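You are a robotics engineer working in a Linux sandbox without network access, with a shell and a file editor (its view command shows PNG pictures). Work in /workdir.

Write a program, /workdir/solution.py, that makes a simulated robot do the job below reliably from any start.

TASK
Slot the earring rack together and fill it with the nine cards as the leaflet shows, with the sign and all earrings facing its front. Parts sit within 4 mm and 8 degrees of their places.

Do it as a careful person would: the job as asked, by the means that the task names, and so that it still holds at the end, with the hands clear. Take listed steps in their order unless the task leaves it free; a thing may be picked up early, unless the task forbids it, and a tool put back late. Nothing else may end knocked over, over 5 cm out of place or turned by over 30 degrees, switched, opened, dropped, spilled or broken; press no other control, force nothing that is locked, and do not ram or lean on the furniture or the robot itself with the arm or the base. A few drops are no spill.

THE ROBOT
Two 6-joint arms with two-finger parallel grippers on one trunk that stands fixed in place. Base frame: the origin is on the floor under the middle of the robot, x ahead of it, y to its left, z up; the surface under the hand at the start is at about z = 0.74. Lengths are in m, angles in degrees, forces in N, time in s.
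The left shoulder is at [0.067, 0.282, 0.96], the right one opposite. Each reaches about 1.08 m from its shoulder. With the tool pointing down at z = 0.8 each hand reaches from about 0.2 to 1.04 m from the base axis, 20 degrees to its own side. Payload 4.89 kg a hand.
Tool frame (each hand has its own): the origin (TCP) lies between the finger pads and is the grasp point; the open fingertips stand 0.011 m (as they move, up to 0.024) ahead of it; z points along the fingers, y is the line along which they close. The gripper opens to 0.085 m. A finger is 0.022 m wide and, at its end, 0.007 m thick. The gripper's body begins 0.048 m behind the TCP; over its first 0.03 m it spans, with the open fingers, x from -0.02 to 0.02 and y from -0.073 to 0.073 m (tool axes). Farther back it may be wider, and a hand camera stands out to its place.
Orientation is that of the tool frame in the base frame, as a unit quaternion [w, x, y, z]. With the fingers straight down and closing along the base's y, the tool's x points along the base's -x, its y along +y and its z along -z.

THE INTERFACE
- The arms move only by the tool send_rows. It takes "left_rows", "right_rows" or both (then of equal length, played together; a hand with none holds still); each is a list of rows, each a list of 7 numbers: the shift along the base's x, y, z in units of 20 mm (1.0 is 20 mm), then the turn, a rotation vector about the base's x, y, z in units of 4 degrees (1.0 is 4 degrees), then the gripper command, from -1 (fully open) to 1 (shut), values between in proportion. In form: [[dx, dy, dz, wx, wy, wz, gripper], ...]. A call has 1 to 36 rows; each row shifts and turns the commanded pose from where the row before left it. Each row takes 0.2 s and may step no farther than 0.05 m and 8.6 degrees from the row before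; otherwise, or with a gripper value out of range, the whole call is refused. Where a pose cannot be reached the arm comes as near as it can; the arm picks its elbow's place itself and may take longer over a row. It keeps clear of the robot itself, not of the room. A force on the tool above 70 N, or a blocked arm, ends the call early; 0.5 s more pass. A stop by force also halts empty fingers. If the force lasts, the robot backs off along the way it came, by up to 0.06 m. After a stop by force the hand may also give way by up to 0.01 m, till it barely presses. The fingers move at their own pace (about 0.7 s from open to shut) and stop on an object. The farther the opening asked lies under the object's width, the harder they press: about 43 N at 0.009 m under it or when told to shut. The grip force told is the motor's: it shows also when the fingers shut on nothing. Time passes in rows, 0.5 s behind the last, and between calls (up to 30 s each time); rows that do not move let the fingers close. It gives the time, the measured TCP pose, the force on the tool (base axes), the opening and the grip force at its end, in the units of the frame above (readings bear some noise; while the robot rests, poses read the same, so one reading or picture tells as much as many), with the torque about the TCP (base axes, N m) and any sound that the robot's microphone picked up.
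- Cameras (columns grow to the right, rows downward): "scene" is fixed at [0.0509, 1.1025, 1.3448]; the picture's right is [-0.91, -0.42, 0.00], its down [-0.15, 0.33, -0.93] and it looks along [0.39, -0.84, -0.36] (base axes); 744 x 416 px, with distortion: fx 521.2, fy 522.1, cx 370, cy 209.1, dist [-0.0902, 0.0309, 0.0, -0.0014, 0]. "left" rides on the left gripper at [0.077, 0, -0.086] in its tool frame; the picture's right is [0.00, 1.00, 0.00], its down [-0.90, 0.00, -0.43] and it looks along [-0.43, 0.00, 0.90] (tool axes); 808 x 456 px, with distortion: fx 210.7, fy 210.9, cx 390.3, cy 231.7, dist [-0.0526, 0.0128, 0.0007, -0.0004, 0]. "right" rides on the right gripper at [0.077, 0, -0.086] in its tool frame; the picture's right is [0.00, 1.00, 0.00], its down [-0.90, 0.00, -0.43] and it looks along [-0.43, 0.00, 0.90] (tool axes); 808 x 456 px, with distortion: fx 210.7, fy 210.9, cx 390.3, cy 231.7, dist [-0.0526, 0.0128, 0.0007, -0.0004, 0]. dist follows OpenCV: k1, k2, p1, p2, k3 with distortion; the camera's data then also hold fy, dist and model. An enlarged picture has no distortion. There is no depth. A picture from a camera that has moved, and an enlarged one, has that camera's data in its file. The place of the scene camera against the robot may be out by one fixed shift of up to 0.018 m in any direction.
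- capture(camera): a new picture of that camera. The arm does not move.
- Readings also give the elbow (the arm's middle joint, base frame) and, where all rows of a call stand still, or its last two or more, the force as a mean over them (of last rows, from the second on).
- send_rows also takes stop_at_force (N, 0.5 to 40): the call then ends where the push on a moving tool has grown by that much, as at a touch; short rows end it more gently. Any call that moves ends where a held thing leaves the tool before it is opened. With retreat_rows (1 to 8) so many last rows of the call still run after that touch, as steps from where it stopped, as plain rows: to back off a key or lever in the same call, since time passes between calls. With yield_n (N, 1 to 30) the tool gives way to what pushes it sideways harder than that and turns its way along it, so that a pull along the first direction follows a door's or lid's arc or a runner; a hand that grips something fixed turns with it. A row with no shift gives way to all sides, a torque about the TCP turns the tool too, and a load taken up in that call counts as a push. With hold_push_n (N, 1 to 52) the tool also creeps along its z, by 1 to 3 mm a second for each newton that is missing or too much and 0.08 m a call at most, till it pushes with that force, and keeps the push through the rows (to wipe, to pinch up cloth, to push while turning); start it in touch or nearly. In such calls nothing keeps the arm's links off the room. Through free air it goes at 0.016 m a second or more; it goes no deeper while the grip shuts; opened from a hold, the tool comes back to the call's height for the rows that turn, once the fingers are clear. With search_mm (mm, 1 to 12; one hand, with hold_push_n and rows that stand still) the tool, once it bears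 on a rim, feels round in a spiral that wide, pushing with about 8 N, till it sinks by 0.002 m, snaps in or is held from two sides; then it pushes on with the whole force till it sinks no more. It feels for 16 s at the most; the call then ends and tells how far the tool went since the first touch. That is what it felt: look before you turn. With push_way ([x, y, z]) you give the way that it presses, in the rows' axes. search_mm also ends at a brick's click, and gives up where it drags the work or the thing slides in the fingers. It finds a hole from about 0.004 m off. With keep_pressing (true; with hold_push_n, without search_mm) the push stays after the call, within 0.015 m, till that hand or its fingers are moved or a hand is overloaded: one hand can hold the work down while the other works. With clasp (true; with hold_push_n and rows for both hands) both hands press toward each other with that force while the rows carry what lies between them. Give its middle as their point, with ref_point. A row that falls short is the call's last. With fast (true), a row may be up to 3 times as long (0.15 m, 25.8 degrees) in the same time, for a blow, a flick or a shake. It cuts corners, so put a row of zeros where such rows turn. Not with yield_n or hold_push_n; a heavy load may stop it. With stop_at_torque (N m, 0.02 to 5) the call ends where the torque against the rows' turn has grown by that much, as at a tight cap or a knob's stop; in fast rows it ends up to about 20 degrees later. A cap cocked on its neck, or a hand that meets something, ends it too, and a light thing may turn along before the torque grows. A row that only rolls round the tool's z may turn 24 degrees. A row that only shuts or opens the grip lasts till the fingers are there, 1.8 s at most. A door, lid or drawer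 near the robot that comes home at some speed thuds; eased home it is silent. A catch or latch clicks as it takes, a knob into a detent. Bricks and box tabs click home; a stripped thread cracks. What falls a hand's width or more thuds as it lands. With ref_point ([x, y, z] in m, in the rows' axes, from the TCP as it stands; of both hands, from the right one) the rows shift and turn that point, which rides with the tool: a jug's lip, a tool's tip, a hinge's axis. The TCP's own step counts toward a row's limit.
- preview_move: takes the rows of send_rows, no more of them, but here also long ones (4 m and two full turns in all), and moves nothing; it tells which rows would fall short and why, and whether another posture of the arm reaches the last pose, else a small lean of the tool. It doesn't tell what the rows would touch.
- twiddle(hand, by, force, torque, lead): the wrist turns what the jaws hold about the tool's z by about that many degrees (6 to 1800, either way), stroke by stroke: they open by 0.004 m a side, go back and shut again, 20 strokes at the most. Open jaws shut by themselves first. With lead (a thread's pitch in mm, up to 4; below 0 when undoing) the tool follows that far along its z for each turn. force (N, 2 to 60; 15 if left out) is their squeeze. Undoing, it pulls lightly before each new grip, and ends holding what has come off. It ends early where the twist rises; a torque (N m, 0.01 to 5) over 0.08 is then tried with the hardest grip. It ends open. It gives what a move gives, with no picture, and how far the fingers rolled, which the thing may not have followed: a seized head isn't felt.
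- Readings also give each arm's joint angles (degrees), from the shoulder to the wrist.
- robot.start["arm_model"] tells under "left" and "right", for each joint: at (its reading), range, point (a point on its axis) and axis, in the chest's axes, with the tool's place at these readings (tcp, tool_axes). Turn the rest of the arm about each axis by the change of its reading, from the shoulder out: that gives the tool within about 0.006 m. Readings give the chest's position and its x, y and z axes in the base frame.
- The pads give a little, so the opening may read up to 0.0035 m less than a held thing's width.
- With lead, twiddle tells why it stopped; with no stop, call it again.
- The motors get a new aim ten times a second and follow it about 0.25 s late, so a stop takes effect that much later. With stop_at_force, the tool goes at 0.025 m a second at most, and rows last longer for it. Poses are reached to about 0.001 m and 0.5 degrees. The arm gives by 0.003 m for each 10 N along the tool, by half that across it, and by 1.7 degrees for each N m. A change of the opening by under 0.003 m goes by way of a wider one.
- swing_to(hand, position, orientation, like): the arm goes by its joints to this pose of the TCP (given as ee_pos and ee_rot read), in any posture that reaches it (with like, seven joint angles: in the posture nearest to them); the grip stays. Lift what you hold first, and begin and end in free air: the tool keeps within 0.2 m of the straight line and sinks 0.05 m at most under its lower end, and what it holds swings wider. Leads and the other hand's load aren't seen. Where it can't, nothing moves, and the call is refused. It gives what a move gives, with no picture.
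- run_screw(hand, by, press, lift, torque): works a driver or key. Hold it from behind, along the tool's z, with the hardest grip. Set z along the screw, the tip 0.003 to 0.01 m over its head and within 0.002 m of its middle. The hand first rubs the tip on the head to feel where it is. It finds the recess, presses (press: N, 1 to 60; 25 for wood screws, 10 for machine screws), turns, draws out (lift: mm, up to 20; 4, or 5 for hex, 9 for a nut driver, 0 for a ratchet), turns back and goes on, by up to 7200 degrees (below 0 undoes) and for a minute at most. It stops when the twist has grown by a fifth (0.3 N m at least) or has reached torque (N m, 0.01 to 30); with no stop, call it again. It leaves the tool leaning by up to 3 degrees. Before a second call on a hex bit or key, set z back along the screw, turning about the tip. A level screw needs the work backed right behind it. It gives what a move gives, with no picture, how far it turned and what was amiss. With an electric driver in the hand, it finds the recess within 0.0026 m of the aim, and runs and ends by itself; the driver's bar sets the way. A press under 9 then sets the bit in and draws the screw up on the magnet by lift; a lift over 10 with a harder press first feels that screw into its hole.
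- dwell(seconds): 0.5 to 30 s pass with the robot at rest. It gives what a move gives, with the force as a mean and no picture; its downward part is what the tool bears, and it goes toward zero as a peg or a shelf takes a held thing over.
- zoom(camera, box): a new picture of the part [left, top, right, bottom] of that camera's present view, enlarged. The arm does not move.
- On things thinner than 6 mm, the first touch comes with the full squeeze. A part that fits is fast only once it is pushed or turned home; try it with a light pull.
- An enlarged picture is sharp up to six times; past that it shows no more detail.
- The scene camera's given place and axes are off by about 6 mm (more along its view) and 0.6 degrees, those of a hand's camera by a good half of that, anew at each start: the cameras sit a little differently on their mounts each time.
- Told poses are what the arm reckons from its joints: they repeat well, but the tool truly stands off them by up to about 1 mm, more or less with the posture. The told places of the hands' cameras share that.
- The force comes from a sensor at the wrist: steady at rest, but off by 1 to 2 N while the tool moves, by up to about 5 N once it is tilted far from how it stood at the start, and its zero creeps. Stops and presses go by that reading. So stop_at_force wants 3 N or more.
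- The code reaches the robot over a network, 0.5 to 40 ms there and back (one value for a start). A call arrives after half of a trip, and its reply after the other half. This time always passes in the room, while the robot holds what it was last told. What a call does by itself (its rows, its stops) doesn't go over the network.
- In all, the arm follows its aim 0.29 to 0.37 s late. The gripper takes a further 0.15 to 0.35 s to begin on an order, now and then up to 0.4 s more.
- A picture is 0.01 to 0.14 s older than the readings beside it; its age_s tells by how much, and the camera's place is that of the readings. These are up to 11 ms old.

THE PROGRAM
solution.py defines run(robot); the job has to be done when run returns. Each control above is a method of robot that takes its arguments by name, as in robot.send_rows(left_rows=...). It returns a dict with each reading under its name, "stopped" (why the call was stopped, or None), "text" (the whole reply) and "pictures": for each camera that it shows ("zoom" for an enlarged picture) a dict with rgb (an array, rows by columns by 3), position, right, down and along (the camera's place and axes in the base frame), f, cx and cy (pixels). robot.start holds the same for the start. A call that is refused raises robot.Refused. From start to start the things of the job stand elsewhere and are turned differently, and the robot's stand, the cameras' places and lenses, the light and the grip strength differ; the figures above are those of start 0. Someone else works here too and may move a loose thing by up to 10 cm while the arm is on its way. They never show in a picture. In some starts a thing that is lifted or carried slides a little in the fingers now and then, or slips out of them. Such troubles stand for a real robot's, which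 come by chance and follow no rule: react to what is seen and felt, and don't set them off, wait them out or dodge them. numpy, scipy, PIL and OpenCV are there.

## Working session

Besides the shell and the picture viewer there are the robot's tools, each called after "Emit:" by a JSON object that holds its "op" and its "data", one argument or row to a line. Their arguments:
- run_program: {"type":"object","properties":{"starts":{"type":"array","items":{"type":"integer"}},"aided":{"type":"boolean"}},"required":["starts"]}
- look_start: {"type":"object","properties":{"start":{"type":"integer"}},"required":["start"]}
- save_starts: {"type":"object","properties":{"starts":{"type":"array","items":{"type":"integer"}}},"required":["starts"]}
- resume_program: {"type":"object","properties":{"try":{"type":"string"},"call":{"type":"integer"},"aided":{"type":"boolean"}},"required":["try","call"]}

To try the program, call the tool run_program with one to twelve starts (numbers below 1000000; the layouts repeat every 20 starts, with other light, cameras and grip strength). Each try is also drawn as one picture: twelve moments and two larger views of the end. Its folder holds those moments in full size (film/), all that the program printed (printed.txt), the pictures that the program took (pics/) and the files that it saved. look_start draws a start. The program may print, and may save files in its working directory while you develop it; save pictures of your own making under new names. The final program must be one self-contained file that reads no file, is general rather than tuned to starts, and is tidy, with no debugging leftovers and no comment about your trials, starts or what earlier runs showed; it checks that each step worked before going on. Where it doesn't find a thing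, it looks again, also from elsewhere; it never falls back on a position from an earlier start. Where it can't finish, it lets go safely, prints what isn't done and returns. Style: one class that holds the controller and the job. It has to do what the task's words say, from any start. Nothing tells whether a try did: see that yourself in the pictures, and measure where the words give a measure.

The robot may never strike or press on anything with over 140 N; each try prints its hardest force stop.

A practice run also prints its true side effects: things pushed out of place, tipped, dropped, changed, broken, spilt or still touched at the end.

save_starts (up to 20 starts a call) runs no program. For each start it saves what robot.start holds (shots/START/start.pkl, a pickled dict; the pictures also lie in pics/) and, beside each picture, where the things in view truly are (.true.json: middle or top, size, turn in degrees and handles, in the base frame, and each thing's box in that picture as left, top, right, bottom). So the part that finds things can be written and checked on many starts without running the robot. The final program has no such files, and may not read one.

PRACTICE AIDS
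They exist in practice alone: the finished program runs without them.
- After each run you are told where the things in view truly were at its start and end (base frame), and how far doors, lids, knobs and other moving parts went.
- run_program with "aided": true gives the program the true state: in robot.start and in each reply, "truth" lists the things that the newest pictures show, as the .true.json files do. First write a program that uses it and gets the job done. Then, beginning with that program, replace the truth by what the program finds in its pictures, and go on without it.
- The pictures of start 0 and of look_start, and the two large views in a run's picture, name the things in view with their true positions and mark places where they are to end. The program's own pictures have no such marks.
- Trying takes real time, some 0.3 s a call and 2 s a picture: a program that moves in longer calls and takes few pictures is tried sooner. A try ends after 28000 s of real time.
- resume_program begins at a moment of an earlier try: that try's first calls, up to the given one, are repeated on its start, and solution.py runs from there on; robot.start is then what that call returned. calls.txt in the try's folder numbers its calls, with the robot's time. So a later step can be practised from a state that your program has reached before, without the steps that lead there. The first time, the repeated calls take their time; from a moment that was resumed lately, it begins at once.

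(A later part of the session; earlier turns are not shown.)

Emit:
{"op": "run_program", "data": {
  "starts": [400,401,402,403,404,405,406,407,408,409,410,411]
}}

```text
start 400: the program ran to its end; ended at 731 s after 314 calls; force stops 0; side effects: none; picture: runs/035_start400/film.png
truly, at the start (base frame, m): rack base middle [0.669, -0.023, 0.749], turned -114.0 degrees; stepped side panel middle [0.8, 0.275, 0.846], turned -100.0 degrees; stepped side panel middle [0.791, 0.221, 0.846], turned -100.0 degrees; slotted rail middle [0.442, -0.158, 0.751], turned 54.0 degrees; black earring card middle [0.562, 0.263, 0.779], turned -93.0 degrees; black earring card middle [0.598, 0.189, 0.779], turned -93.0 degrees; black earring card middle [0.646, 0.331, 0.779], turned -93.0 degrees; slotted rail middle [0.608, -0.337, 0.751], turned -70.0 degrees; white earring card middle [0.566, 0.335, 0.779], turned -93.0 degrees; white earring card middle [0.602, 0.261, 0.779], turned -93.0 degrees; white earring card middle [0.638, 0.187, 0.779], turned -93.0 degrees; slotted rail middle [0.719, -0.344, 0.751], turned -92.0 degrees; brown earring card middle [0.558, 0.191, 0.779], turned -93.0 degrees; brown earring card middle [0.606, 0.333, 0.779], turned -93.0 degrees; brown earring card middle [0.642, 0.259, 0.779], turned -93.0 degrees; green sign middle [0.808, -0.374, 0.769], turned -87.0 degrees
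truly, at the end (base frame, m): rack base middle [0.67, -0.022, 0.749], turned -113.0 degrees; stepped side panel middle [0.704, 0.056, 0.846], turned -113.0 degrees; stepped side panel middle [0.637, -0.1, 0.846], turned -113.0 degrees; slotted rail middle [0.663, -0.019, 0.812], turned -113.0 degrees; black earring card middle [0.623, -0.002, 0.815], turned -114.0 degrees; black earring card middle [0.647, 0.057, 0.815], turned -113.0 degrees; black earring card middle [0.597, -0.06, 0.815], turned -113.0 degrees; slotted rail middle [0.699, -0.035, 0.842], turned 67.0 degrees; white earring card middle [0.634, -0.076, 0.845], turned -113.0 degrees; white earring card middle [0.685, 0.042, 0.845], turned -113.0 degrees; white earring card middle [0.659, -0.018, 0.845], turned -113.0 degrees; slotted rail middle [0.626, -0.004, 0.782], turned 67.0 degrees; brown earring card middle [0.696, -0.034, 0.875], turned -113.0 degrees; brown earring card middle [0.671, -0.092, 0.875], turned -113.0 degrees; brown earring card middle [0.721, 0.026, 0.875], turned -113.0 degrees; green sign middle [0.725, -0.046, 0.941], turned -113.0 degrees
The rack is put together and holds all nine cards.

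start 401: the program ran to its end; ended at 912 s after 394 calls; force stops 0; side effects: none; picture: runs/035_start401/film.png
truly, at the start (base frame, m): rack base middle [0.606, -0.118, 0.749], turned 179.0 degrees; stepped side panel middle [0.951, 0.159, 0.846], turned -125.0 degrees; stepped side panel middle [0.919, 0.115, 0.846], turned -125.0 degrees; slotted rail middle [0.55, -0.426, 0.751], turned -77.0 degrees; black earring card middle [0.644, 0.143, 0.779], turned -108.0 degrees; black earring card middle [0.659, 0.062, 0.779], turned -108.0 degrees; black earring card middle [0.742, 0.187, 0.779], turned -108.0 degrees; slotted rail middle [0.649, -0.39, 0.751], turned -90.0 degrees; white earring card middle [0.666, 0.212, 0.779], turned -108.0 degrees; white earring card middle [0.682, 0.131, 0.779], turned -108.0 degrees; white earring card middle [0.697, 0.05, 0.779], turned -108.0 degrees; slotted rail middle [0.727, -0.44, 0.751], turned -90.0 degrees; brown earring card middle [0.621, 0.075, 0.779], turned -108.0 degrees; brown earring card middle [0.704, 0.199, 0.779], turned -108.0 degrees; brown earring card middle [0.72, 0.118, 0.779], turned -108.0 degrees; green sign middle [0.804, -0.346, 0.769], turned -90.0 degrees
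truly, at the end (base frame, m): rack base middle [0.606, -0.119, 0.749], turned 179.0 degrees; stepped side panel middle [0.521, -0.118, 0.846], turned 179.0 degrees; stepped side panel middle [0.691, -0.12, 0.846], turned 179.0 degrees; slotted rail middle [0.607, -0.071, 0.782], turned 179.0 degrees; black earring card middle [0.543, -0.066, 0.815], turned 179.0 degrees; black earring card middle [0.671, -0.068, 0.815], turned 179.0 degrees; black earring card middle [0.607, -0.067, 0.815], turned 179.0 degrees; slotted rail middle [0.606, -0.151, 0.842], turned 179.0 degrees; white earring card middle [0.669, -0.109, 0.845], turned 179.0 degrees; white earring card middle [0.543, -0.106, 0.845], turned 179.0 degrees; white earring card middle [0.607, -0.107, 0.845], turned 179.0 degrees; slotted rail middle [0.606, -0.111, 0.812], turned 179.0 degrees; brown earring card middle [0.606, -0.148, 0.875], turned 179.0 degrees; brown earring card middle [0.541, -0.147, 0.875], turned 179.0 degrees; brown earring card middle [0.67, -0.148, 0.875], turned 179.0 degrees; green sign middle [0.606, -0.179, 0.941], turned 179.0 degrees
The rack is put together and holds all nine cards.

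start 402: the program ran to its end; ended at 847 s after 335 calls; force stops 0; side effects: none; picture: runs/035_start402/film.png
truly, at the start (base frame, m): rack base middle [0.607, -0.076, 0.749], turned 93.0 degrees; stepped side panel middle [0.847, 0.22, 0.846], turned -109.0 degrees; stepped side panel middle [0.829, 0.169, 0.846], turned -109.0 degrees; slotted rail middle [0.475, -0.304, 0.751], turned -13.0 degrees; black earring card middle [0.511, 0.189, 0.779], turned -91.0 degrees; black earring card middle [0.55, 0.117, 0.779], turned -91.0 degrees; black earring card middle [0.592, 0.26, 0.779], turned -91.0 degrees; slotted rail middle [0.63, -0.399, 0.751], turned -85.0 degrees; white earring card middle [0.512, 0.261, 0.779], turned -91.0 degrees; white earring card middle [0.551, 0.189, 0.779], turned -91.0 degrees; white earring card middle [0.59, 0.116, 0.779], turned -91.0 degrees; slotted rail middle [0.689, -0.48, 0.751], turned -91.0 degrees; brown earring card middle [0.51, 0.117, 0.779], turned -91.0 degrees; brown earring card middle [0.552, 0.261, 0.779], turned -91.0 degrees; brown earring card middle [0.591, 0.188, 0.779], turned -91.0 degrees; green sign middle [0.814, -0.414, 0.769], turned -89.0 degrees
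truly, at the end (base frame, m): rack base middle [0.606, -0.076, 0.749], turned 93.0 degrees; stepped side panel middle [0.602, 0.009, 0.846], turned 93.0 degrees; stepped side panel middle [0.61, -0.161, 0.846], turned 93.0 degrees; slotted rail middle [0.614, -0.076, 0.812], turned -87.0 degrees; black earring card middle [0.659, -0.074, 0.815], turned 93.0 degrees; black earring card middle [0.655, -0.01, 0.815], turned 93.0 degrees; black earring card middle [0.661, -0.137, 0.815], turned 93.0 degrees; slotted rail middle [0.574, -0.078, 0.842], turned -87.0 degrees; white earring card middle [0.621, -0.14, 0.845], turned 93.0 degrees; white earring card middle [0.618, -0.077, 0.845], turned 93.0 degrees; white earring card middle [0.615, -0.013, 0.845], turned 93.0 degrees; slotted rail middle [0.655, -0.074, 0.782], turned -87.0 degrees; brown earring card middle [0.575, -0.014, 0.875], turned 93.0 degrees; brown earring card middle [0.581, -0.142, 0.875], turned 93.0 degrees; brown earring card middle [0.577, -0.078, 0.875], turned 93.0 degrees; green sign middle [0.547, -0.08, 0.941], turned 93.0 degrees
The rack is put together and holds all nine cards.

start 403: the program ran to its end; ended at 843 s after 330 calls; force stops 0; side effects: none; picture: runs/035_start403/film.png
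truly, at the start (base frame, m): rack base middle [0.649, -0.04, 0.749], turned 102.0 degrees; stepped side panel middle [0.745, 0.233, 0.846], turned -87.0 degrees; stepped side panel middle [0.748, 0.179, 0.846], turned -87.0 degrees; slotted rail middle [0.345, -0.136, 0.751], turned -64.0 degrees; black earring card middle [0.397, 0.128, 0.779], turned -72.0 degrees; black earring card middle [0.457, 0.072, 0.779], turned -72.0 degrees; black earring card middle [0.45, 0.222, 0.779], turned -72.0 degrees; slotted rail middle [0.516, -0.36, 0.751], turned -95.0 degrees; white earring card middle [0.374, 0.196, 0.779], turned -72.0 degrees; white earring card middle [0.435, 0.141, 0.779], turned -72.0 degrees; white earring card middle [0.495, 0.085, 0.779], turned -72.0 degrees; slotted rail middle [0.605, -0.3, 0.751], turned -101.0 degrees; brown earring card middle [0.419, 0.06, 0.779], turned -72.0 degrees; brown earring card middle [0.412, 0.209, 0.779], turned -72.0 degrees; brown earring card middle [0.472, 0.153, 0.779], turned -72.0 degrees; green sign middle [0.7, -0.375, 0.769], turned -79.0 degrees
truly, at the end (base frame, m): rack base middle [0.649, -0.04, 0.749], turned 102.0 degrees; stepped side panel middle [0.631, 0.043, 0.846], turned 102.0 degrees; stepped side panel middle [0.666, -0.123, 0.846], turned 102.0 degrees; slotted rail middle [0.696, -0.03, 0.782], turned -78.0 degrees; black earring card middle [0.699, -0.029, 0.815], turned 102.0 degrees; black earring card middle [0.687, 0.033, 0.815], turned 102.0 degrees; black earring card middle [0.712, -0.092, 0.815], turned 102.0 degrees; slotted rail middle [0.617, -0.047, 0.842], turned -78.0 degrees; white earring card middle [0.673, -0.101, 0.845], turned 102.0 degrees; white earring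 card middle [0.646, 0.025, 0.845], turned 101.0 degrees; white earring card middle [0.66, -0.038, 0.845], turned 102.0 degrees; slotted rail middle [0.656, -0.038, 0.812], turned -78.0 degrees; brown earring card middle [0.608, 0.017, 0.875], turned 102.0 degrees; brown earring card middle [0.633, -0.109, 0.875], turned 102.0 degrees; brown earring card middle [0.621, -0.045, 0.875], turned 102.0 degrees; green sign middle [0.59, -0.053, 0.941], turned 102.0 degrees
The rack is put together and holds all nine cards.

start 404: the program ran to its end; ended at 820 s after 329 calls; force stops 0; side effects: none; picture: runs/035_start404/film.png
truly, at the start (base frame, m): rack base middle [0.618, -0.118, 0.749], turned 12.0 degrees; stepped side panel middle [0.831, 0.116, 0.846], turned -97.0 degrees; stepped side panel middle [0.824, 0.063, 0.846], turned -97.0 degrees; slotted rail middle [0.47, -0.489, 0.751], turned -51.0 degrees; black earring card middle [0.463, 0.164, 0.779], turned -119.0 degrees; black earring card middle [0.463, 0.081, 0.779], turned -119.0 degrees; black earring card middle [0.568, 0.188, 0.779], turned -119.0 degrees; slotted rail middle [0.398, -0.229, 0.751], turned -120.0 degrees; white earring card middle [0.498, 0.226, 0.779], turned -119.0 degrees; white earring card middle [0.498, 0.144, 0.779], turned -119.0 degrees; white earring card middle [0.498, 0.062, 0.779], turned -119.0 degrees; slotted rail middle [0.585, -0.386, 0.751], turned -90.0 degrees; brown earring card middle [0.428, 0.101, 0.779], turned -119.0 degrees; brown earring card middle [0.533, 0.207, 0.779], turned -119.0 degrees; brown earring card middle [0.533, 0.125, 0.779], turned -119.0 degrees; green sign middle [0.7, -0.387, 0.769], turned -80.0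 degrees
truly, at the end (base frame, m): rack base middle [0.618, -0.118, 0.749], turned 12.0 degrees; stepped side panel middle [0.701, -0.1, 0.846], turned 13.0 degrees; stepped side panel middle [0.535, -0.137, 0.846], turned 13.0 degrees; slotted rail middle [0.629, -0.165, 0.782], turned 12.0 degrees; black earring card middle [0.63, -0.169, 0.815], turned 12.0 degrees; black earring card middle [0.692, -0.155, 0.815], turned 12.0 degrees; black earring card middle [0.567, -0.182, 0.815], turned 12.0 degrees; slotted rail middle [0.62, -0.126, 0.812], turned -167.0 degrees; white earring card middle [0.558, -0.143, 0.845], turned 13.0 degrees; white earring card middle [0.683, -0.116, 0.845], turned 13.0 degrees; white earring card middle [0.621, -0.13, 0.845], turned 13.0 degrees; slotted rail middle [0.612, -0.087, 0.842], turned -168.0 degrees; brown earring card middle [0.612, -0.09, 0.875], turned 12.0 degrees; brown earring card middle [0.55, -0.103, 0.875], turned 13.0 degrees; brown earring card middle [0.675, -0.077, 0.875], turned 12.0 degrees; green sign middle [0.605, -0.06, 0.941], turned 13.0 degrees
The rack is put together and holds all nine cards.

start 405: the program ran to its end; ended at 736 s after 323 calls; force stops 0; side effects: none; picture: runs/035_start405/film.png
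truly, at the start (base frame, m): rack base middle [0.483, 0.022, 0.749], turned -39.0 degrees; stepped side panel middle [0.847, 0.195, 0.846], turned -113.0 degrees; stepped side panel middle [0.826, 0.145, 0.846], turned -113.0 degrees; slotted rail middle [0.435, -0.278, 0.751], turned -73.0 degrees; black earring card middle [0.491, 0.287, 0.779], turned -71.0 degrees; black earring card middle [0.552, 0.232, 0.779], turned -71.0 degrees; black earring card middle [0.543, 0.382, 0.779], turned -71.0 degrees; slotted rail middle [0.551, -0.277, 0.751], turned -106.0 degrees; white earring card middle [0.468, 0.355, 0.779], turned -71.0 degrees; white earring card middle [0.529, 0.3, 0.779], turned -71.0 degrees; white earring card middle [0.59, 0.245, 0.779], turned -71.0 degrees; slotted rail middle [0.622, -0.272, 0.751], turned -90.0 degrees; brown earring card middle [0.515, 0.219, 0.779], turned -71.0 degrees; brown earring card middle [0.506, 0.369, 0.779], turned -71.0 degrees; brown earring card middle [0.567, 0.314, 0.779], turned -71.0 degrees; green sign middle [0.698, -0.214, 0.769], turned -81.0 degrees
truly, at the end (base frame, m): rack base middle [0.483, 0.022, 0.749], turned -39.0 degrees; stepped side panel middle [0.417, 0.076, 0.846], turned -39.0 degrees; stepped side panel middle [0.549, -0.031, 0.846], turned -39.0 degrees; slotted rail middle [0.453, -0.015, 0.782], turned 141.0 degrees; black earring card middle [0.45, -0.018, 0.815], turned -39.0 degrees; black earring card middle [0.401, 0.023, 0.815], turned -39.0 degrees; black earring card middle [0.5, -0.058, 0.815], turned -39.0 degrees; slotted rail middle [0.478, 0.016, 0.812], turned 141.0 degrees; white earring card middle [0.526, -0.028, 0.845], turned -39.0 degrees; white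 earring card middle [0.426, 0.053, 0.845], turned -39.0 degrees; white earring card middle [0.476, 0.012, 0.845], turned -39.0 degrees; slotted rail middle [0.503, 0.047, 0.842], turned 141.0 degrees; brown earring card middle [0.5, 0.044, 0.875], turned -39.0 degrees; brown earring card middle [0.551, 0.004, 0.875], turned -39.0 degrees; brown earring card middle [0.451, 0.085, 0.875], turned -39.0 degrees; green sign middle [0.521, 0.069, 0.941], turned -39.0 degrees
The rack is put together and holds all nine cards.

start 406: the program ran to its end; ended at 808 s after 325 calls; force stops 0; side effects: none; picture: runs/035_start406/film.png
truly, at the start (base frame, m): rack base middle [0.575, 0.014, 0.749], turned 52.0 degrees; stepped side panel middle [0.791, 0.259, 0.846], turned -84.0 degrees; stepped side panel middle [0.797, 0.205, 0.846], turned -84.0 degrees; slotted rail middle [0.516, -0.295, 0.751], turned 107.0 degrees; black earring card middle [0.507, 0.303, 0.779], turned -110.0 degrees; black earring card middle [0.519, 0.222, 0.779], turned -110.0 degrees; black earring card middle [0.607, 0.343, 0.779], turned -110.0 degrees; slotted rail middle [0.627, -0.272, 0.751], turned -93.0 degrees; white earring card middle [0.531, 0.371, 0.779], turned -110.0 degrees; white earring card middle [0.544, 0.29, 0.779], turned -110.0 degrees; white earring card middle [0.557, 0.208, 0.779], turned -110.0 degrees; slotted rail middle [0.695, -0.274, 0.751], turned -94.0 degrees; brown earring card middle [0.482, 0.236, 0.779], turned -110.0 degrees; brown earring card middle [0.569, 0.357, 0.779], turned -110.0 degrees; brown earring card middle [0.582, 0.276, 0.779], turned -110.0 degrees; green sign middle [0.777, -0.145, 0.769], turned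 -91.0 degrees
truly, at the end (base frame, m): rack base middle [0.575, 0.014, 0.749], turned 52.0 degrees; stepped side panel middle [0.627, 0.081, 0.846], turned 52.0 degrees; stepped side panel middle [0.523, -0.053, 0.846], turned 52.0 degrees; slotted rail middle [0.613, -0.015, 0.782], turned 52.0 degrees; black earring card middle [0.615, -0.018, 0.815], turned 52.0 degrees; black earring card middle [0.655, 0.033, 0.815], turned 52.0 degrees; black earring card middle [0.577, -0.068, 0.815], turned 52.0 degrees; slotted rail middle [0.55, 0.033, 0.842], turned -128.0 degrees; white earring card middle [0.544, -0.044, 0.845], turned 52.0 degrees; white earring card middle [0.623, 0.057, 0.845], turned 52.0 degrees; white earring card middle [0.585, 0.007, 0.845], turned 52.0 degrees; slotted rail middle [0.581, 0.009, 0.812], turned -128.0 degrees; brown earring card middle [0.552, 0.031, 0.875], turned 52.0 degrees; brown earring card middle [0.512, -0.019, 0.875], turned 52.0 degrees; brown earring card middle [0.591, 0.082, 0.875], turned 52.0 degrees; green sign middle [0.527, 0.05, 0.941], turned 52.0 degrees
The rack is put together and holds all nine cards.

start 407: the program ran to its end; ended at 782 s after 323 calls; force stops 0; side effects: none; picture: runs/035_start407/film.png
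truly, at the start (base frame, m): rack base middle [0.731, -0.059, 0.749], turned 10.0 degrees; stepped side panel middle [0.969, 0.136, 0.846], turned -53.0 degrees; stepped side panel middle [1.002, 0.093, 0.846], turned -53.0 degrees; slotted rail middle [0.649, -0.462, 0.751], turned 84.0 degrees; black earring card middle [0.596, 0.227, 0.779], turned -117.0 degrees; black earring card middle [0.599, 0.144, 0.779], turned -117.0 degrees; black earring card middle [0.7, 0.254, 0.779], turned -117.0 degrees; slotted rail middle [0.787, -0.314, 0.751], turned -86.0 degrees; white earring card middle [0.629, 0.291, 0.779], turned -117.0 degrees; white earring card middle [0.632, 0.208, 0.779], turned -117.0 degrees; white earring card middle [0.635, 0.126, 0.779], turned -117.0 degrees; slotted rail middle [0.509, -0.265, 0.751], turned 83.0 degrees; brown earring card middle [0.563, 0.163, 0.779], turned -117.0 degrees; brown earring card middle [0.665, 0.272, 0.779], turned -117.0 degrees; brown earring card middle [0.667, 0.19, 0.779], turned -117.0 degrees; green sign middle [0.86, -0.409, 0.769], turned -88.0 degrees
truly, at the end (base frame, m): rack base middle [0.731, -0.059, 0.749], turned 10.0 degrees; stepped side panel middle [0.815, -0.045, 0.846], turned 10.0 degrees; stepped side panel middle [0.648, -0.074, 0.846], turned 10.0 degrees; slotted rail middle [0.74, -0.107, 0.782], turned 10.0 degrees; black earring card middle [0.677, -0.122, 0.815], turned 10.0 degrees; black earring card middle [0.74, -0.111, 0.815], turned 10.0 degrees; black earring card middle [0.804, -0.1, 0.815], turned 10.0 degrees; slotted rail middle [0.733, -0.068, 0.812], turned -170.0 degrees; white earring card middle [0.796, -0.06, 0.845], turned 10.0 degrees; white earring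 card middle [0.67, -0.083, 0.845], turned 10.0 degrees; white earring card middle [0.733, -0.072, 0.845], turned 10.0 degrees; slotted rail middle [0.726, -0.028, 0.842], turned 10.0 degrees; brown earring card middle [0.727, -0.031, 0.875], turned 10.0 degrees; brown earring card middle [0.664, -0.043, 0.875], turned 10.0 degrees; brown earring card middle [0.79, -0.02, 0.875], turned 10.0 degrees; green sign middle [0.722, 0.0, 0.941], turned 10.0 degrees
The rack is put together and holds all nine cards.

start 408: the program ran to its end; ended at 1547 s after 492 calls; force stops 0; side effects: none; picture: runs/035_start408/film.png
truly, at the start (base frame, m): rack base middle [0.662, -0.071, 0.749], turned 102.0 degrees; stepped side panel middle [0.908, 0.114, 0.846], turned -56.0 degrees; stepped side panel middle [0.937, 0.069, 0.846], turned -56.0 degrees; slotted rail middle [0.615, -0.352, 0.751], turned -70.0 degrees; black earring card middle [0.592, 0.233, 0.779], turned -114.0 degrees; black earring card middle [0.6, 0.151, 0.779], turned -114.0 degrees; black earring card middle [0.695, 0.266, 0.779], turned -114.0 degrees; slotted rail middle [0.47, -0.258, 0.751], turned 67.0 degrees; white earring card middle [0.621, 0.299, 0.779], turned -114.0 degrees; white earring card middle [0.629, 0.217, 0.779], turned -114.0 degrees; white earring card middle [0.636, 0.135, 0.779], turned -114.0 degrees; slotted rail middle [0.718, -0.367, 0.751], turned -84.0 degrees; brown earring card middle [0.563, 0.167, 0.779], turned -114.0 degrees; brown earring card middle [0.658, 0.282, 0.779], turned -114.0 degrees; brown earring card middle [0.665, 0.2, 0.779], turned -114.0 degrees; green sign middle [0.798, -0.404, 0.769], turned -84.0 degrees
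truly, at the end (base frame, m): rack base middle [0.662, -0.071, 0.749], turned 102.0 degrees; stepped side panel middle [0.644, 0.012, 0.846], turned 102.0 degrees; stepped side panel middle [0.68, -0.154, 0.846], turned 103.0 degrees; slotted rail middle [0.631, -0.078, 0.842], turned -78.0 degrees; black earring card middle [0.712, -0.061, 0.815], turned 102.0 degrees; black earring card middle [0.699, 0.002, 0.815], turned 102.0 degrees; black earring card middle [0.726, -0.122, 0.815], turned 102.0 degrees; slotted rail middle [0.67, -0.07, 0.812], turned 102.0 degrees; white earring card middle [0.68, -0.018, 0.792], turned -115.0 degrees; white earring card middle [0.672, -0.07, 0.845], turned 102.0 degrees; white earring card middle [0.657, -0.008, 0.845], turned 102.0 degrees; slotted rail middle [0.709, -0.061, 0.782], turned -78.0 degrees; brown earring card middle [0.562, 0.168, 0.779], turned -114.0 degrees; brown earring card middle [0.658, 0.283, 0.779], turned -114.0 degrees; brown earring card middle [0.665, 0.2, 0.779], turned -114.0 degrees; green sign middle [0.798, -0.404, 0.769], turned -84.0 degrees
Not finished: no hand gets at the white card. Not in place: white card, brown card, sign.

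start 409: the program ran to its end; ended at 805 s after 332 calls; force stops 0; side effects: none; picture: runs/035_start409/film.png
truly, at the start (base frame, m): rack base middle [0.484, -0.057, 0.749], turned 98.0 degrees; stepped side panel middle [0.872, 0.286, 0.846], turned -83.0 degrees; stepped side panel middle [0.878, 0.232, 0.846], turned -83.0 degrees; slotted rail middle [0.467, -0.312, 0.751], turned -109.0 degrees; black earring card middle [0.661, 0.288, 0.779], turned -82.0 degrees; black earring card middle [0.71, 0.222, 0.779], turned -82.0 degrees; black earring card middle [0.731, 0.37, 0.779], turned -82.0 degrees; slotted rail middle [0.662, -0.227, 0.751], turned -82.0 degrees; white earring card middle [0.651, 0.36, 0.779], turned -82.0 degrees; white earring card middle [0.701, 0.294, 0.779], turned -82.0 degrees; white earring card middle [0.75, 0.228, 0.779], turned -82.0 degrees; slotted rail middle [0.719, -0.221, 0.751], turned -92.0 degrees; brown earring card middle [0.671, 0.217, 0.779], turned -82.0 degrees; brown earring card middle [0.691, 0.365, 0.779], turned -82.0 degrees; brown earring card middle [0.74, 0.299, 0.779], turned -82.0 degrees; green sign middle [0.819, -0.238, 0.769], turned -91.0 degrees
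truly, at the end (base frame, m): rack base middle [0.484, -0.057, 0.749], turned 98.0 degrees; stepped side panel middle [0.472, 0.028, 0.846], turned 98.0 degrees; stepped side panel middle [0.497, -0.141, 0.846], turned 98.0 degrees; slotted rail middle [0.492, -0.055, 0.812], turned -82.0 degrees; black earring card middle [0.536, -0.05, 0.815], turned 98.0 degrees; black earring card middle [0.527, 0.014, 0.815], turned 98.0 degrees; black earring card middle [0.544, -0.113, 0.815], turned 98.0 degrees; slotted rail middle [0.532, -0.05, 0.782], turned -82.0 degrees; white earring card middle [0.505, -0.118, 0.845], turned 98.0 degrees; white earring card middle [0.496, -0.054, 0.845], turned 98.0 degrees; white earring card middle [0.487, 0.009, 0.845], turned 98.0 degrees; slotted rail middle [0.453, -0.061, 0.842], turned -82.0 degrees; brown earring card middle [0.447, 0.002, 0.875], turned 98.0 degrees; brown earring card middle [0.466, -0.124, 0.875], turned 98.0 degrees; brown earring card middle [0.456, -0.061, 0.875], turned 98.0 degrees; green sign middle [0.425, -0.065, 0.941], turned 98.0 degrees
The rack is put together and holds all nine cards.

start 410: the program ran to its end; ended at 976 s after 375 calls; force stops 0; side effects: none; picture: runs/035_start410/film.png
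truly, at the start (base frame, m): rack base middle [0.412, -0.017, 0.749], turned -79.0 degrees; stepped side panel middle [0.718, 0.344, 0.846], turned -122.0 degrees; stepped side panel middle [0.69, 0.298, 0.846], turned -122.0 degrees; slotted rail middle [0.453, -0.342, 0.751], turned -78.0 degrees; black earring card middle [0.462, 0.331, 0.779], turned -104.0 degrees; black earring card middle [0.484, 0.252, 0.779], turned -104.0 degrees; black earring card middle [0.557, 0.382, 0.779], turned -104.0 degrees; slotted rail middle [0.59, -0.31, 0.751], turned -84.0 degrees; white earring card middle [0.479, 0.401, 0.779], turned -104.0 degrees; white earring card middle [0.501, 0.322, 0.779], turned -104.0 degrees; white earring card middle [0.523, 0.243, 0.779], turned -104.0 degrees; slotted rail middle [0.723, 0.047, 0.751], turned 76.0 degrees; brown earring card middle [0.445, 0.261, 0.779], turned -104.0 degrees; brown earring card middle [0.518, 0.392, 0.779], turned -104.0 degrees; brown earring card middle [0.54, 0.312, 0.779], turned -104.0 degrees; green sign middle [0.681, -0.285, 0.769], turned -77.0 degrees
truly, at the end (base frame, m): rack base middle [0.412, -0.017, 0.749], turned -79.0 degrees; stepped side panel middle [0.396, 0.066, 0.846], turned -79.0 degrees; stepped side panel middle [0.428, -0.101, 0.846], turned -79.0 degrees; slotted rail middle [0.365, -0.026, 0.782], turned 101.0 degrees; black earring card middle [0.362, -0.026, 0.815], turned -79.0 degrees; black earring card middle [0.349, 0.036, 0.815], turned -79.0 degrees; black earring card middle [0.373, -0.09, 0.815], turned -79.0 degrees; slotted rail middle [0.404, -0.019, 0.812], turned -79.0 degrees; white earring card middle [0.412, -0.082, 0.845], turned -79.0 degrees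; white earring card middle [0.389, 0.044, 0.845], turned -79.0 degrees; white earring card middle [0.401, -0.02, 0.845], turned -79.0 degrees; slotted rail middle [0.443, -0.011, 0.842], turned 101.0 degrees; brown earring card middle [0.439, -0.012, 0.875], turned -79.0 degrees; brown earring card middle [0.452, -0.074, 0.875], turned -79.0 degrees; brown earring card middle [0.427, 0.051, 0.875], turned -79.0 degrees; green sign middle [0.471, -0.006, 0.941], turned -79.0 degrees
The rack is put together and holds all nine cards.

start 411: the program ran to its end; ended at 2613 s after 718 calls; force stops 0; side effects: none; picture: runs/035_start411/film.png
truly, at the start (base frame, m): rack base middle [0.567, -0.029, 0.749], turned 23.0 degrees; stepped side panel middle [0.735, 0.307, 0.846], turned -87.0 degrees; stepped side panel middle [0.738, 0.253, 0.846], turned -87.0 degrees; slotted rail middle [0.367, -0.328, 0.751], turned -51.0 degrees; black earring card middle [0.383, 0.229, 0.779], turned -87.0 degrees; black earring card middle [0.426, 0.159, 0.779], turned -87.0 degrees; black earring card middle [0.459, 0.305, 0.779], turned -87.0 degrees; slotted rail middle [0.509, -0.316, 0.751], turned -73.0 degrees; white earring card middle [0.379, 0.301, 0.779], turned -87.0 degrees; white earring card middle [0.423, 0.231, 0.779], turned -87.0 degrees; white earring card middle [0.466, 0.161, 0.779], turned -87.0 degrees; slotted rail middle [0.594, -0.285, 0.751], turned -83.0 degrees; brown earring card middle [0.386, 0.157, 0.779], turned -87.0 degrees; brown earring card middle [0.419, 0.303, 0.779], turned -87.0 degrees; brown earring card middle [0.463, 0.233, 0.779], turned -87.0 degrees; green sign middle [0.698, -0.335, 0.769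], turned -80.0 degrees
truly, at the end (base frame, m): rack base middle [0.567, -0.029, 0.749], turned 23.0 degrees; stepped side panel middle [0.646, 0.003, 0.846], turned 23.0 degrees; stepped side panel middle [0.489, -0.062, 0.846], turned 23.0 degrees; slotted rail middle [0.555, 0.0, 0.842], turned 23.0 degrees; black earring card middle [0.587, -0.077, 0.815], turned 23.0 degrees; black earring card middle [0.646, -0.052, 0.815], turned 22.0 degrees; black earring card middle [0.527, -0.101, 0.815], turned 23.0 degrees; slotted rail middle [0.586, -0.074, 0.782], turned -157.0 degrees; white earring card middle [0.344, 0.301, 0.748], turned -88.0 degrees; white earring card middle [0.631, -0.015, 0.845], turned 23.0 degrees; white earring card middle [0.571, -0.04, 0.845], turned 22.0 degrees; slotted rail middle [0.57, -0.037, 0.812], turned -157.0 degrees; brown earring card middle [0.385, 0.158, 0.779], turned -88.0 degrees; brown earring card middle [0.42, 0.303, 0.779], turned -88.0 degrees; brown earring card middle [0.463, 0.232, 0.779], turned -88.0 degrees; green sign middle [0.698, -0.335, 0.769], turned -80.0 degrees
Not finished: the white card was not found again. Not in place: white card, brown card, sign.
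```

View /workdir/runs/035_start408/film.png

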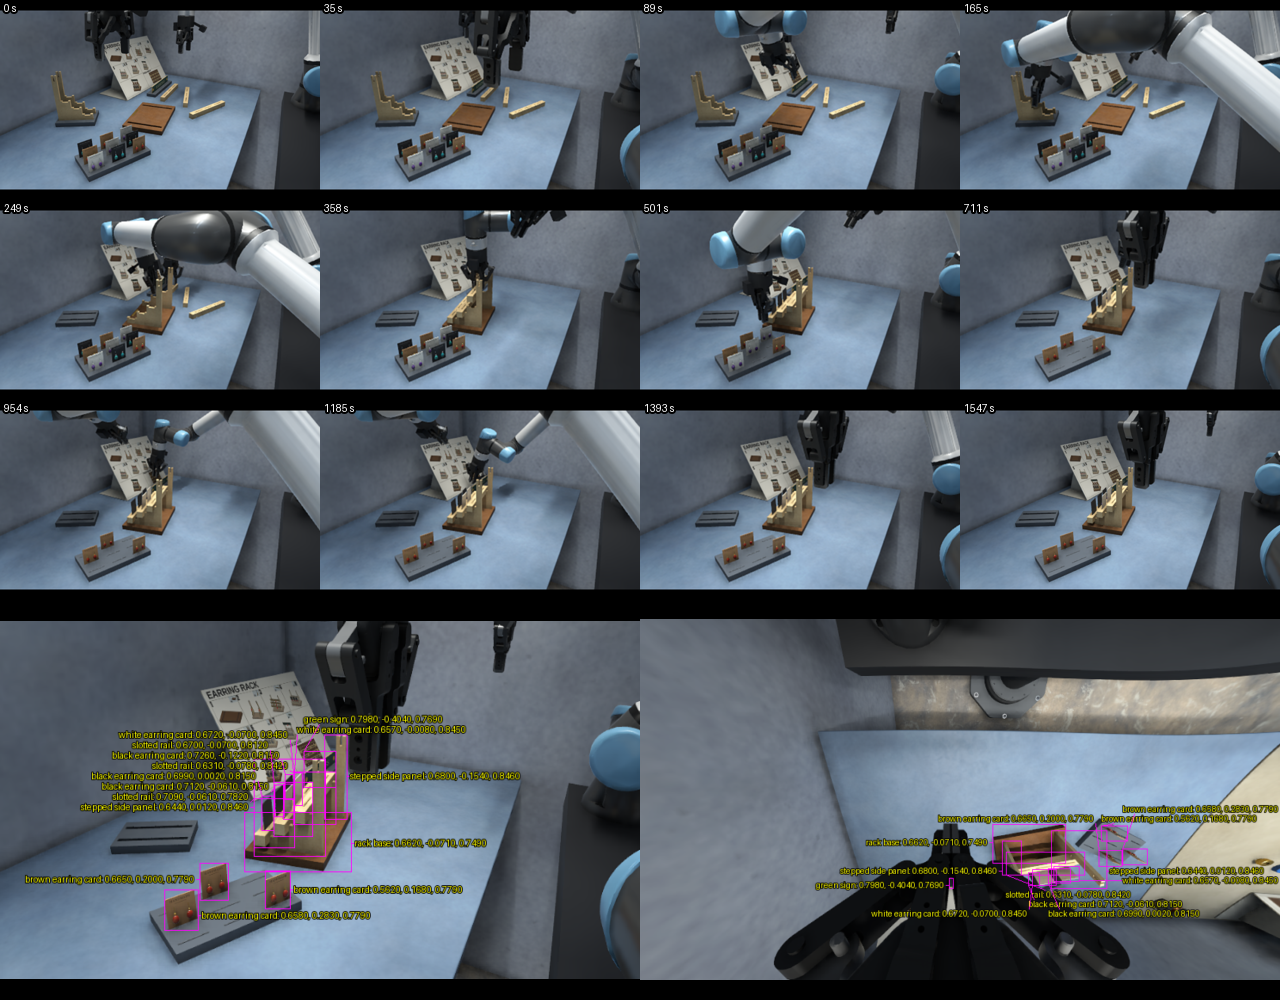

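View /workdir/runs/035_start411/film.png

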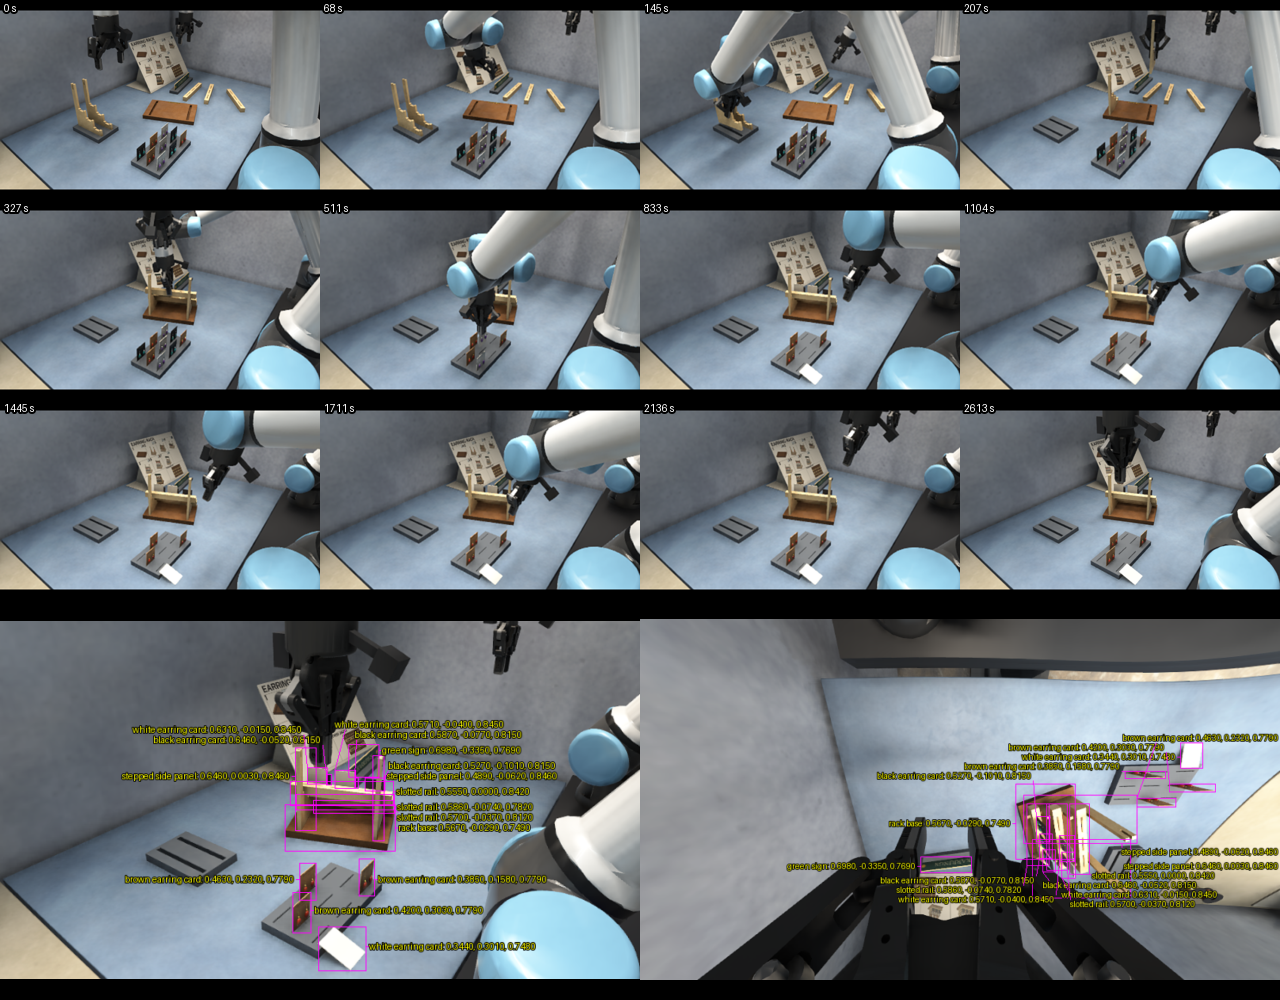

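```bash
cd /workdir; ls runs/035_start411/pics | wc -l; ls runs/035_start411/pics | tail -4; head -5 runs/035_start411/calls.txt | cut -c1-250; cat tools/mk_resume.py; cat exp/one.py
```

```text
618
778_zoom.json
778_zoom.png
781_zoom.json
781_zoom.png
1 1.6 s send_rows
2 2.9 s send_rows
3 5.6 s send_rows
4 8.7 s send_rows
5 11.7 s send_rows
# mk_resume.py BODYFILE RUN@CALL... : a solution.py that takes up the state of an earlier try (development only)
import sys,pickle,base64,glob,zlib,re
import numpy as np
body=open(sys.argv[1]).read(); blobs={}
plain=lambda o: {k:plain(v) for k,v in o.items()} if isinstance(o,dict) else [plain(v) for v in o] if isinstance(o,(list,tuple)) else ('ARR',o.tolist()) if isinstance(o,np.ndarray) else o.item() if isinstance(o,np.generic) else o
for arg in sys.argv[2:]:
    run,call,*view=arg.split('@'); call=int(call); L=open(f'/workdir/runs/{run}/log.txt').read()
    rows=[(int(c),int(t),l) for c,t,l in re.findall(r'^\[(\d+) t(\d+) r\d+\](.*)',L,re.M)]
    t=[t for c,t,l in rows if c<=call][-1]
    i=max(int(k) for c,_,l in rows if c<=call for m in re.findall(r' v \[(.*?)\]',l) for k in m.split(','))
    i=int(view[0]) if view else i
    d=pickle.load(open(f'/workdir/runs/{run}/v{i:03d}.pkl','rb')); st=dict(d[4]); st.pop('truth',None)
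    blobs[t]=dict(state=st,mount=d[3]); print(arg,'view',i,'t',t)
blob=repr(plain(blobs))
src=''.join(open(f).read() for f in sorted(glob.glob('/workdir/src/p*.py')))+open('/workdir/src/dbg.py').read()
src+=f'''

def _arr(o):
    if isinstance(o, tuple) and len(o) == 2 and o[0] == 'ARR': return np.array(o[1])
    if isinstance(o, dict): return {{k: _arr(v) for k, v in o.items()}}
    if isinstance(o, list): return [_arr(v) for v in o]
    return o
ALL = _arr({blob})
def run(robot):
    SAVED = ALL[min(ALL, key=lambda t: abs(t - robot.start['time']))]
    start = dict(robot.start); start['pictures'] = {{h: robot.capture(camera=h)['pictures'][h] for h in SIDE}}
    class R:
        def __getattr__(self, k): return start if k == 'start' else getattr(robot, k)
    b = Dbg(R()); st = SAVED['state']; b.mount = SAVED['mount']; b.table_colour = st['table']
    for t in st['things']:
        n = b.add(t['kind'], t['pose']); vars(n).update(t)
    for t in b.things:
        t.host = None if t.host is None else b.things[t.host]
        if t.origin is not None: t.origin = (t if t.origin[0] is None else b.things[t.origin[0]], t.origin[1])
        if t.origin is not None and t.origin[1][2, 3] > 500: t.origin = (t.origin[0], inv(t.origin[0].pose) @ t.origin[1])
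        t.grasp = t.grasp and SimpleNamespace(**t.grasp)
    b.base = b.things[0]; b.load = {{h: None if k is None else b.things[k] for h, k in st['load'].items()}}
    b.corner = corner_shape(*st.get('walls', (985, -585)))
    b.jaws = {{h: b.load[h].grasp.shut if b.load[h] else b.opening(h) for h in SIDE}}
    finish(b, lambda: experiment(b))
'''+body
open('/workdir/solution.py','w').write(src); compile(src,'s','exec'); print('ok')
def experiment(b):
    for part in b.things:
        if part.origin is not None and part.seat is None and all(part is not p for p in b.load.values()): part.astray = True
    name, seats = next((name, seats) for name, seats in LEAFLET_STEPS if b.free_seats(seats))
    b.fill(name, b.free_seats(seats))
    for h in SIDE: b.park(h)
```

```bash
cd /workdir && awk '{print}' runs/035_start411/calls.txt | sed -n 225,300p | cut -c1-120 | paste - - - ; ls runs/035_start411/pics | grep png | tr '\n' ' ' | cut -c1-2400; cat runs/035_start411/pics/781_zoom.json
```

```text
225 573.1 s zoom	226 576.3 s send_rows	227 577.8 s send_rows
228 580.1 s send_rows	229 588.7 s send_rows	230 591.4 s send_rows
231 591.5 s zoom	232 594.3 s send_rows	233 594.3 s zoom
234 594.6 s zoom	235 596.5 s send_rows	236 596.5 s zoom
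237 596.8 s zoom	238 598.9 s send_rows	239 602.4 s send_rows
240 603.7 s send_rows	241 605.4 s send_rows	242 605.4 s zoom
243 614.6 s send_rows	244 614.6 s zoom	245 617.7 s send_rows
246 619.2 s send_rows	247 621.5 s send_rows	248 624.8 s send_rows
249 626.1 s send_rows	250 632.8 s send_rows	251 632.8 s zoom
252 639.7 s send_rows	253 639.7 s zoom	254 646.6 s send_rows
255 646.6 s zoom	256 649.3 s send_rows	257 649.3 s zoom
258 654.8 s send_rows	259 654.8 s zoom	260 679.5 s send_rows
261 679.5 s zoom	262 685.0 s send_rows	263 685.0 s zoom
264 690.4 s send_rows	265 690.4 s zoom	266 693.0 s send_rows
267 693.1 s zoom	268 698.5 s send_rows	269 698.6 s zoom
270 723.5 s send_rows	271 729.4 s send_rows	272 729.4 s zoom
273 735.4 s send_rows	274 735.4 s zoom	275 740.9 s send_rows
276 740.9 s zoom	277 743.7 s send_rows	278 743.7 s zoom
279 749.1 s send_rows	280 749.1 s zoom	281 776.2 s send_rows
282 779.1 s send_rows	283 784.5 s send_rows	284 786.2 s send_rows
285 789.0 s send_rows	286 789.0 s zoom	287 794.1 s send_rows
288 794.1 s zoom	289 799.4 s send_rows	290 799.4 s zoom
291 802.1 s send_rows	292 802.1 s zoom	293 807.6 s send_rows
294 807.6 s zoom	295 832.8 s send_rows	296 832.8 s zoom
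297 838.3 s send_rows	298 838.3 s zoom	299 843.7 s send_rows
300 843.8 s zoom		
000_left.png 000_right.png 000_scene.png 008_zoom.png 010_zoom.png 013_zoom.png 017_zoom.png 020_zoom.png 022_zoom.png 027_zoom.png 029_zoom.png 032_zoom.png 034_zoom.png 038_zoom.png 040_zoom.png 044_zoom.png 047_zoom.png 049_zoom.png 052_zoom.png 056_zoom.png 058_zoom.png 061_zoom.png 063_zoom.png 066_zoom.png 075_zoom.png 078_zoom.png 079_zoom.png 081_zoom.png 082_zoom.png 088_zoom.png 092_zoom.png 102_zoom.png 104_zoom.png 105_zoom.png 111_zoom.png 113_zoom.png 124_zoom.png 127_zoom.png 128_zoom.png 134_zoom.png 137_zoom.png 142_zoom.png 145_zoom.png 146_zoom.png 151_zoom.png 153_zoom.png 160_zoom.png 163_zoom.png 164_zoom.png 169_zoom.png 171_zoom.png 180_zoom.png 182_zoom.png 183_zoom.png 188_zoom.png 191_zoom.png 198_zoom.png 200_zoom.png 201_zoom.png 206_zoom.png 208_zoom.png 215_zoom.png 217_zoom.png 218_zoom.png 224_zoom.png 227_zoom.png 233_zoom.png 235_zoom.png 236_zoom.png 241_zoom.png 243_zoom.png 251_zoom.png 253_zoom.png 257_zoom.png 259_zoom.png 261_zoom.png 265_zoom.png 271_zoom.png 273_zoom.png 274_zoom.png 276_zoom.png 277_zoom.png 283_zoom.png 285_zoom.png 292_zoom.png 295_zoom.png 297_zoom.png 299_zoom.png 301_zoom.png 304_zoom.png 306_zoom.png 308_zoom.png 310_zoom.png 312_zoom.png 316_zoom.png 318_zoom.png 320_zoom.png 322_zoom.png 324_zoom.png 331_zoom.png 333_zoom.png 335_zoom.png 337_zoom.png 339_zoom.png 342_zoom.png 344_zoom.png 346_zoom.png 348_zoom.png 350_zoom.png 353_zoom.png 355_zoom.png 357_zoom.png 359_zoom.png 361_zoom.png 363_zoom.png 366_zoom.png 368_zoom.png 370_zoom.png 372_zoom.png 374_zoom.png 376_zoom.png 380_zoom.png 382_zoom.png 384_zoom.png 386_zoom.png 388_zoom.png 390_zoom.png 392_zoom.png 395_zoom.png 397_zoom.png 399_zoom.png 401_zoom.png 403_zoom.png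 406_zoom.png 409_zoom.png 411_zoom.png 413_zoom.png 415_zoom.png 417_zoom.png 419_zoom.png 421_zoom.png 423_zoom.png 425_zoom.png 427_zoom.png 430_zoom.png 432_zoom.png 434_zoom.png 436_zoom.png 438_zoom.png 440_zoom.png 442_zoom.png 444_zoom.png 446_zoom.png 448_zoom.png 451_zoom.png 453_zoom.png 456_zoom.png 458_zoom.png 460_zoom.png 462_zoom.png 464_zoom.png 466_zoom.png 468_zoom.png 470_zoom.png 473_zoom.png 475_zoom.png 477_zoom.png 479_zoom.png 482_zoom.png 484_zoom.png 486_zoom.png 488_zoom.png 490_zoom.png 492_zoom.png 495_zoom.png 497_zoom.png 499_zoom.png 501_zoom.png 503_zoom.png 505_zoom.png 507_zoom.png 509_zoom.png 511_zoom.png 513_zoom.png 516_zo
{"position": [0.6137, -0.1178, 1.1635], "right": [0.6927, 0.721, 0.0149], "down": [0.5435, -0.5356, 0.6464], "along": [0.474, -0.4396, -0.7629], "f": 273.1, "cx": 415.5, "cy": 316.4, "age_s": 0.089}
```

```bash
cd /workdir && sed -n 225,330p runs/035_start408/calls.txt | cut -c1-120 | paste - - - - ; ls runs/035_start408/pics | grep png | tr '\n' ' ' | sed 's/_zoom.png//g' | cut -c1-2400
```

```text
225 563.8 s send_rows	226 566.1 s send_rows	227 574.6 s send_rows	228 575.9 s send_rows
229 576.0 s zoom	230 578.7 s send_rows	231 578.7 s zoom	232 579.1 s zoom
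233 581.3 s send_rows	234 584.8 s send_rows	235 586.1 s send_rows	236 587.8 s send_rows
237 587.8 s zoom	238 594.0 s send_rows	239 594.0 s zoom	240 597.1 s send_rows
241 598.6 s send_rows	242 601.0 s send_rows	243 609.7 s send_rows	244 614.6 s send_rows
245 614.7 s zoom	246 617.1 s send_rows	247 617.2 s zoom	248 617.5 s zoom
249 619.8 s send_rows	250 619.8 s zoom	251 620.1 s zoom	252 622.4 s send_rows
253 625.7 s send_rows	254 627.6 s send_rows	255 629.2 s send_rows	256 629.3 s zoom
257 635.5 s send_rows	258 635.5 s zoom	259 638.6 s send_rows	260 639.9 s send_rows
261 642.2 s send_rows	262 649.4 s send_rows	263 650.6 s send_rows	264 656.2 s send_rows
265 659.8 s send_rows	266 659.8 s zoom	267 665.9 s send_rows	268 665.9 s zoom
269 674.0 s send_rows	270 675.5 s send_rows	271 675.5 s zoom	272 681.2 s send_rows
273 681.2 s zoom	274 684.5 s send_rows	275 684.5 s zoom	276 711.5 s send_rows
277 711.5 s zoom	278 716.4 s send_rows	279 716.4 s zoom	280 724.5 s send_rows
281 725.7 s send_rows	282 725.8 s zoom	283 731.0 s send_rows	284 731.1 s zoom
285 734.3 s send_rows	286 734.3 s zoom	287 761.0 s send_rows	288 761.0 s zoom
289 766.0 s send_rows	290 766.1 s zoom	291 774.1 s send_rows	292 775.4 s send_rows
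293 775.5 s zoom	294 780.3 s send_rows	295 780.3 s zoom	296 785.3 s send_rows
297 785.4 s zoom	298 808.0 s send_rows	299 808.0 s zoom	300 813.1 s send_rows
301 813.1 s zoom	302 821.2 s send_rows	303 822.5 s send_rows	304 822.5 s zoom
305 827.3 s send_rows	306 827.4 s zoom	307 832.4 s send_rows	308 832.4 s zoom
309 856.7 s send_rows	310 856.7 s zoom	311 862.2 s send_rows	312 862.2 s zoom
313 867.6 s send_rows	314 867.6 s zoom	315 873.1 s send_rows	316 873.1 s zoom
317 876.9 s send_rows	318 881.1 s send_rows	319 881.1 s zoom	320 903.6 s send_rows
321 903.6 s zoom	322 909.4 s send_rows	323 914.4 s send_rows	324 914.4 s zoom
325 917.6 s send_rows	326 917.6 s zoom	327 922.7 s send_rows	328 922.7 s zoom
329 928.5 s send_rows	330 928.5 s zoom		
000_left.png 000_right.png 000_scene.png 008 010 013 017 020 022 028 030 034 037 041 044 046 050 053 055 059 062 064 067 071 073 076 078 081 089 091 092 099 103 110 113 114 119 122 132 134 135 140 144 151 153 154 161 164 171 173 174 179 181 191 193 194 199 201 208 210 211 213 214 220 222 229 231 232 234 235 242 245 251 253 255 258 260 263 269 271 272 277 280 286 288 289 291 292 298 300 309 311 314 316 318 321 323 326 328 330 333 335 338 340 342 345 347 350 352 354 357 359 361 363 366 369 372 374 376 378 381 387 389 391 393 395 397 400 402 404 410 412 414 416 419 421 423 425 427 434 436 438 440 442 444 446 448 450 457 459 461 463 465 467 469 471 474 480 482 484 486 488 490 492 494 496 503 505 509 511 513 515 517 519 522 524 526 528 530 537 539 541 543 545 547 
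```

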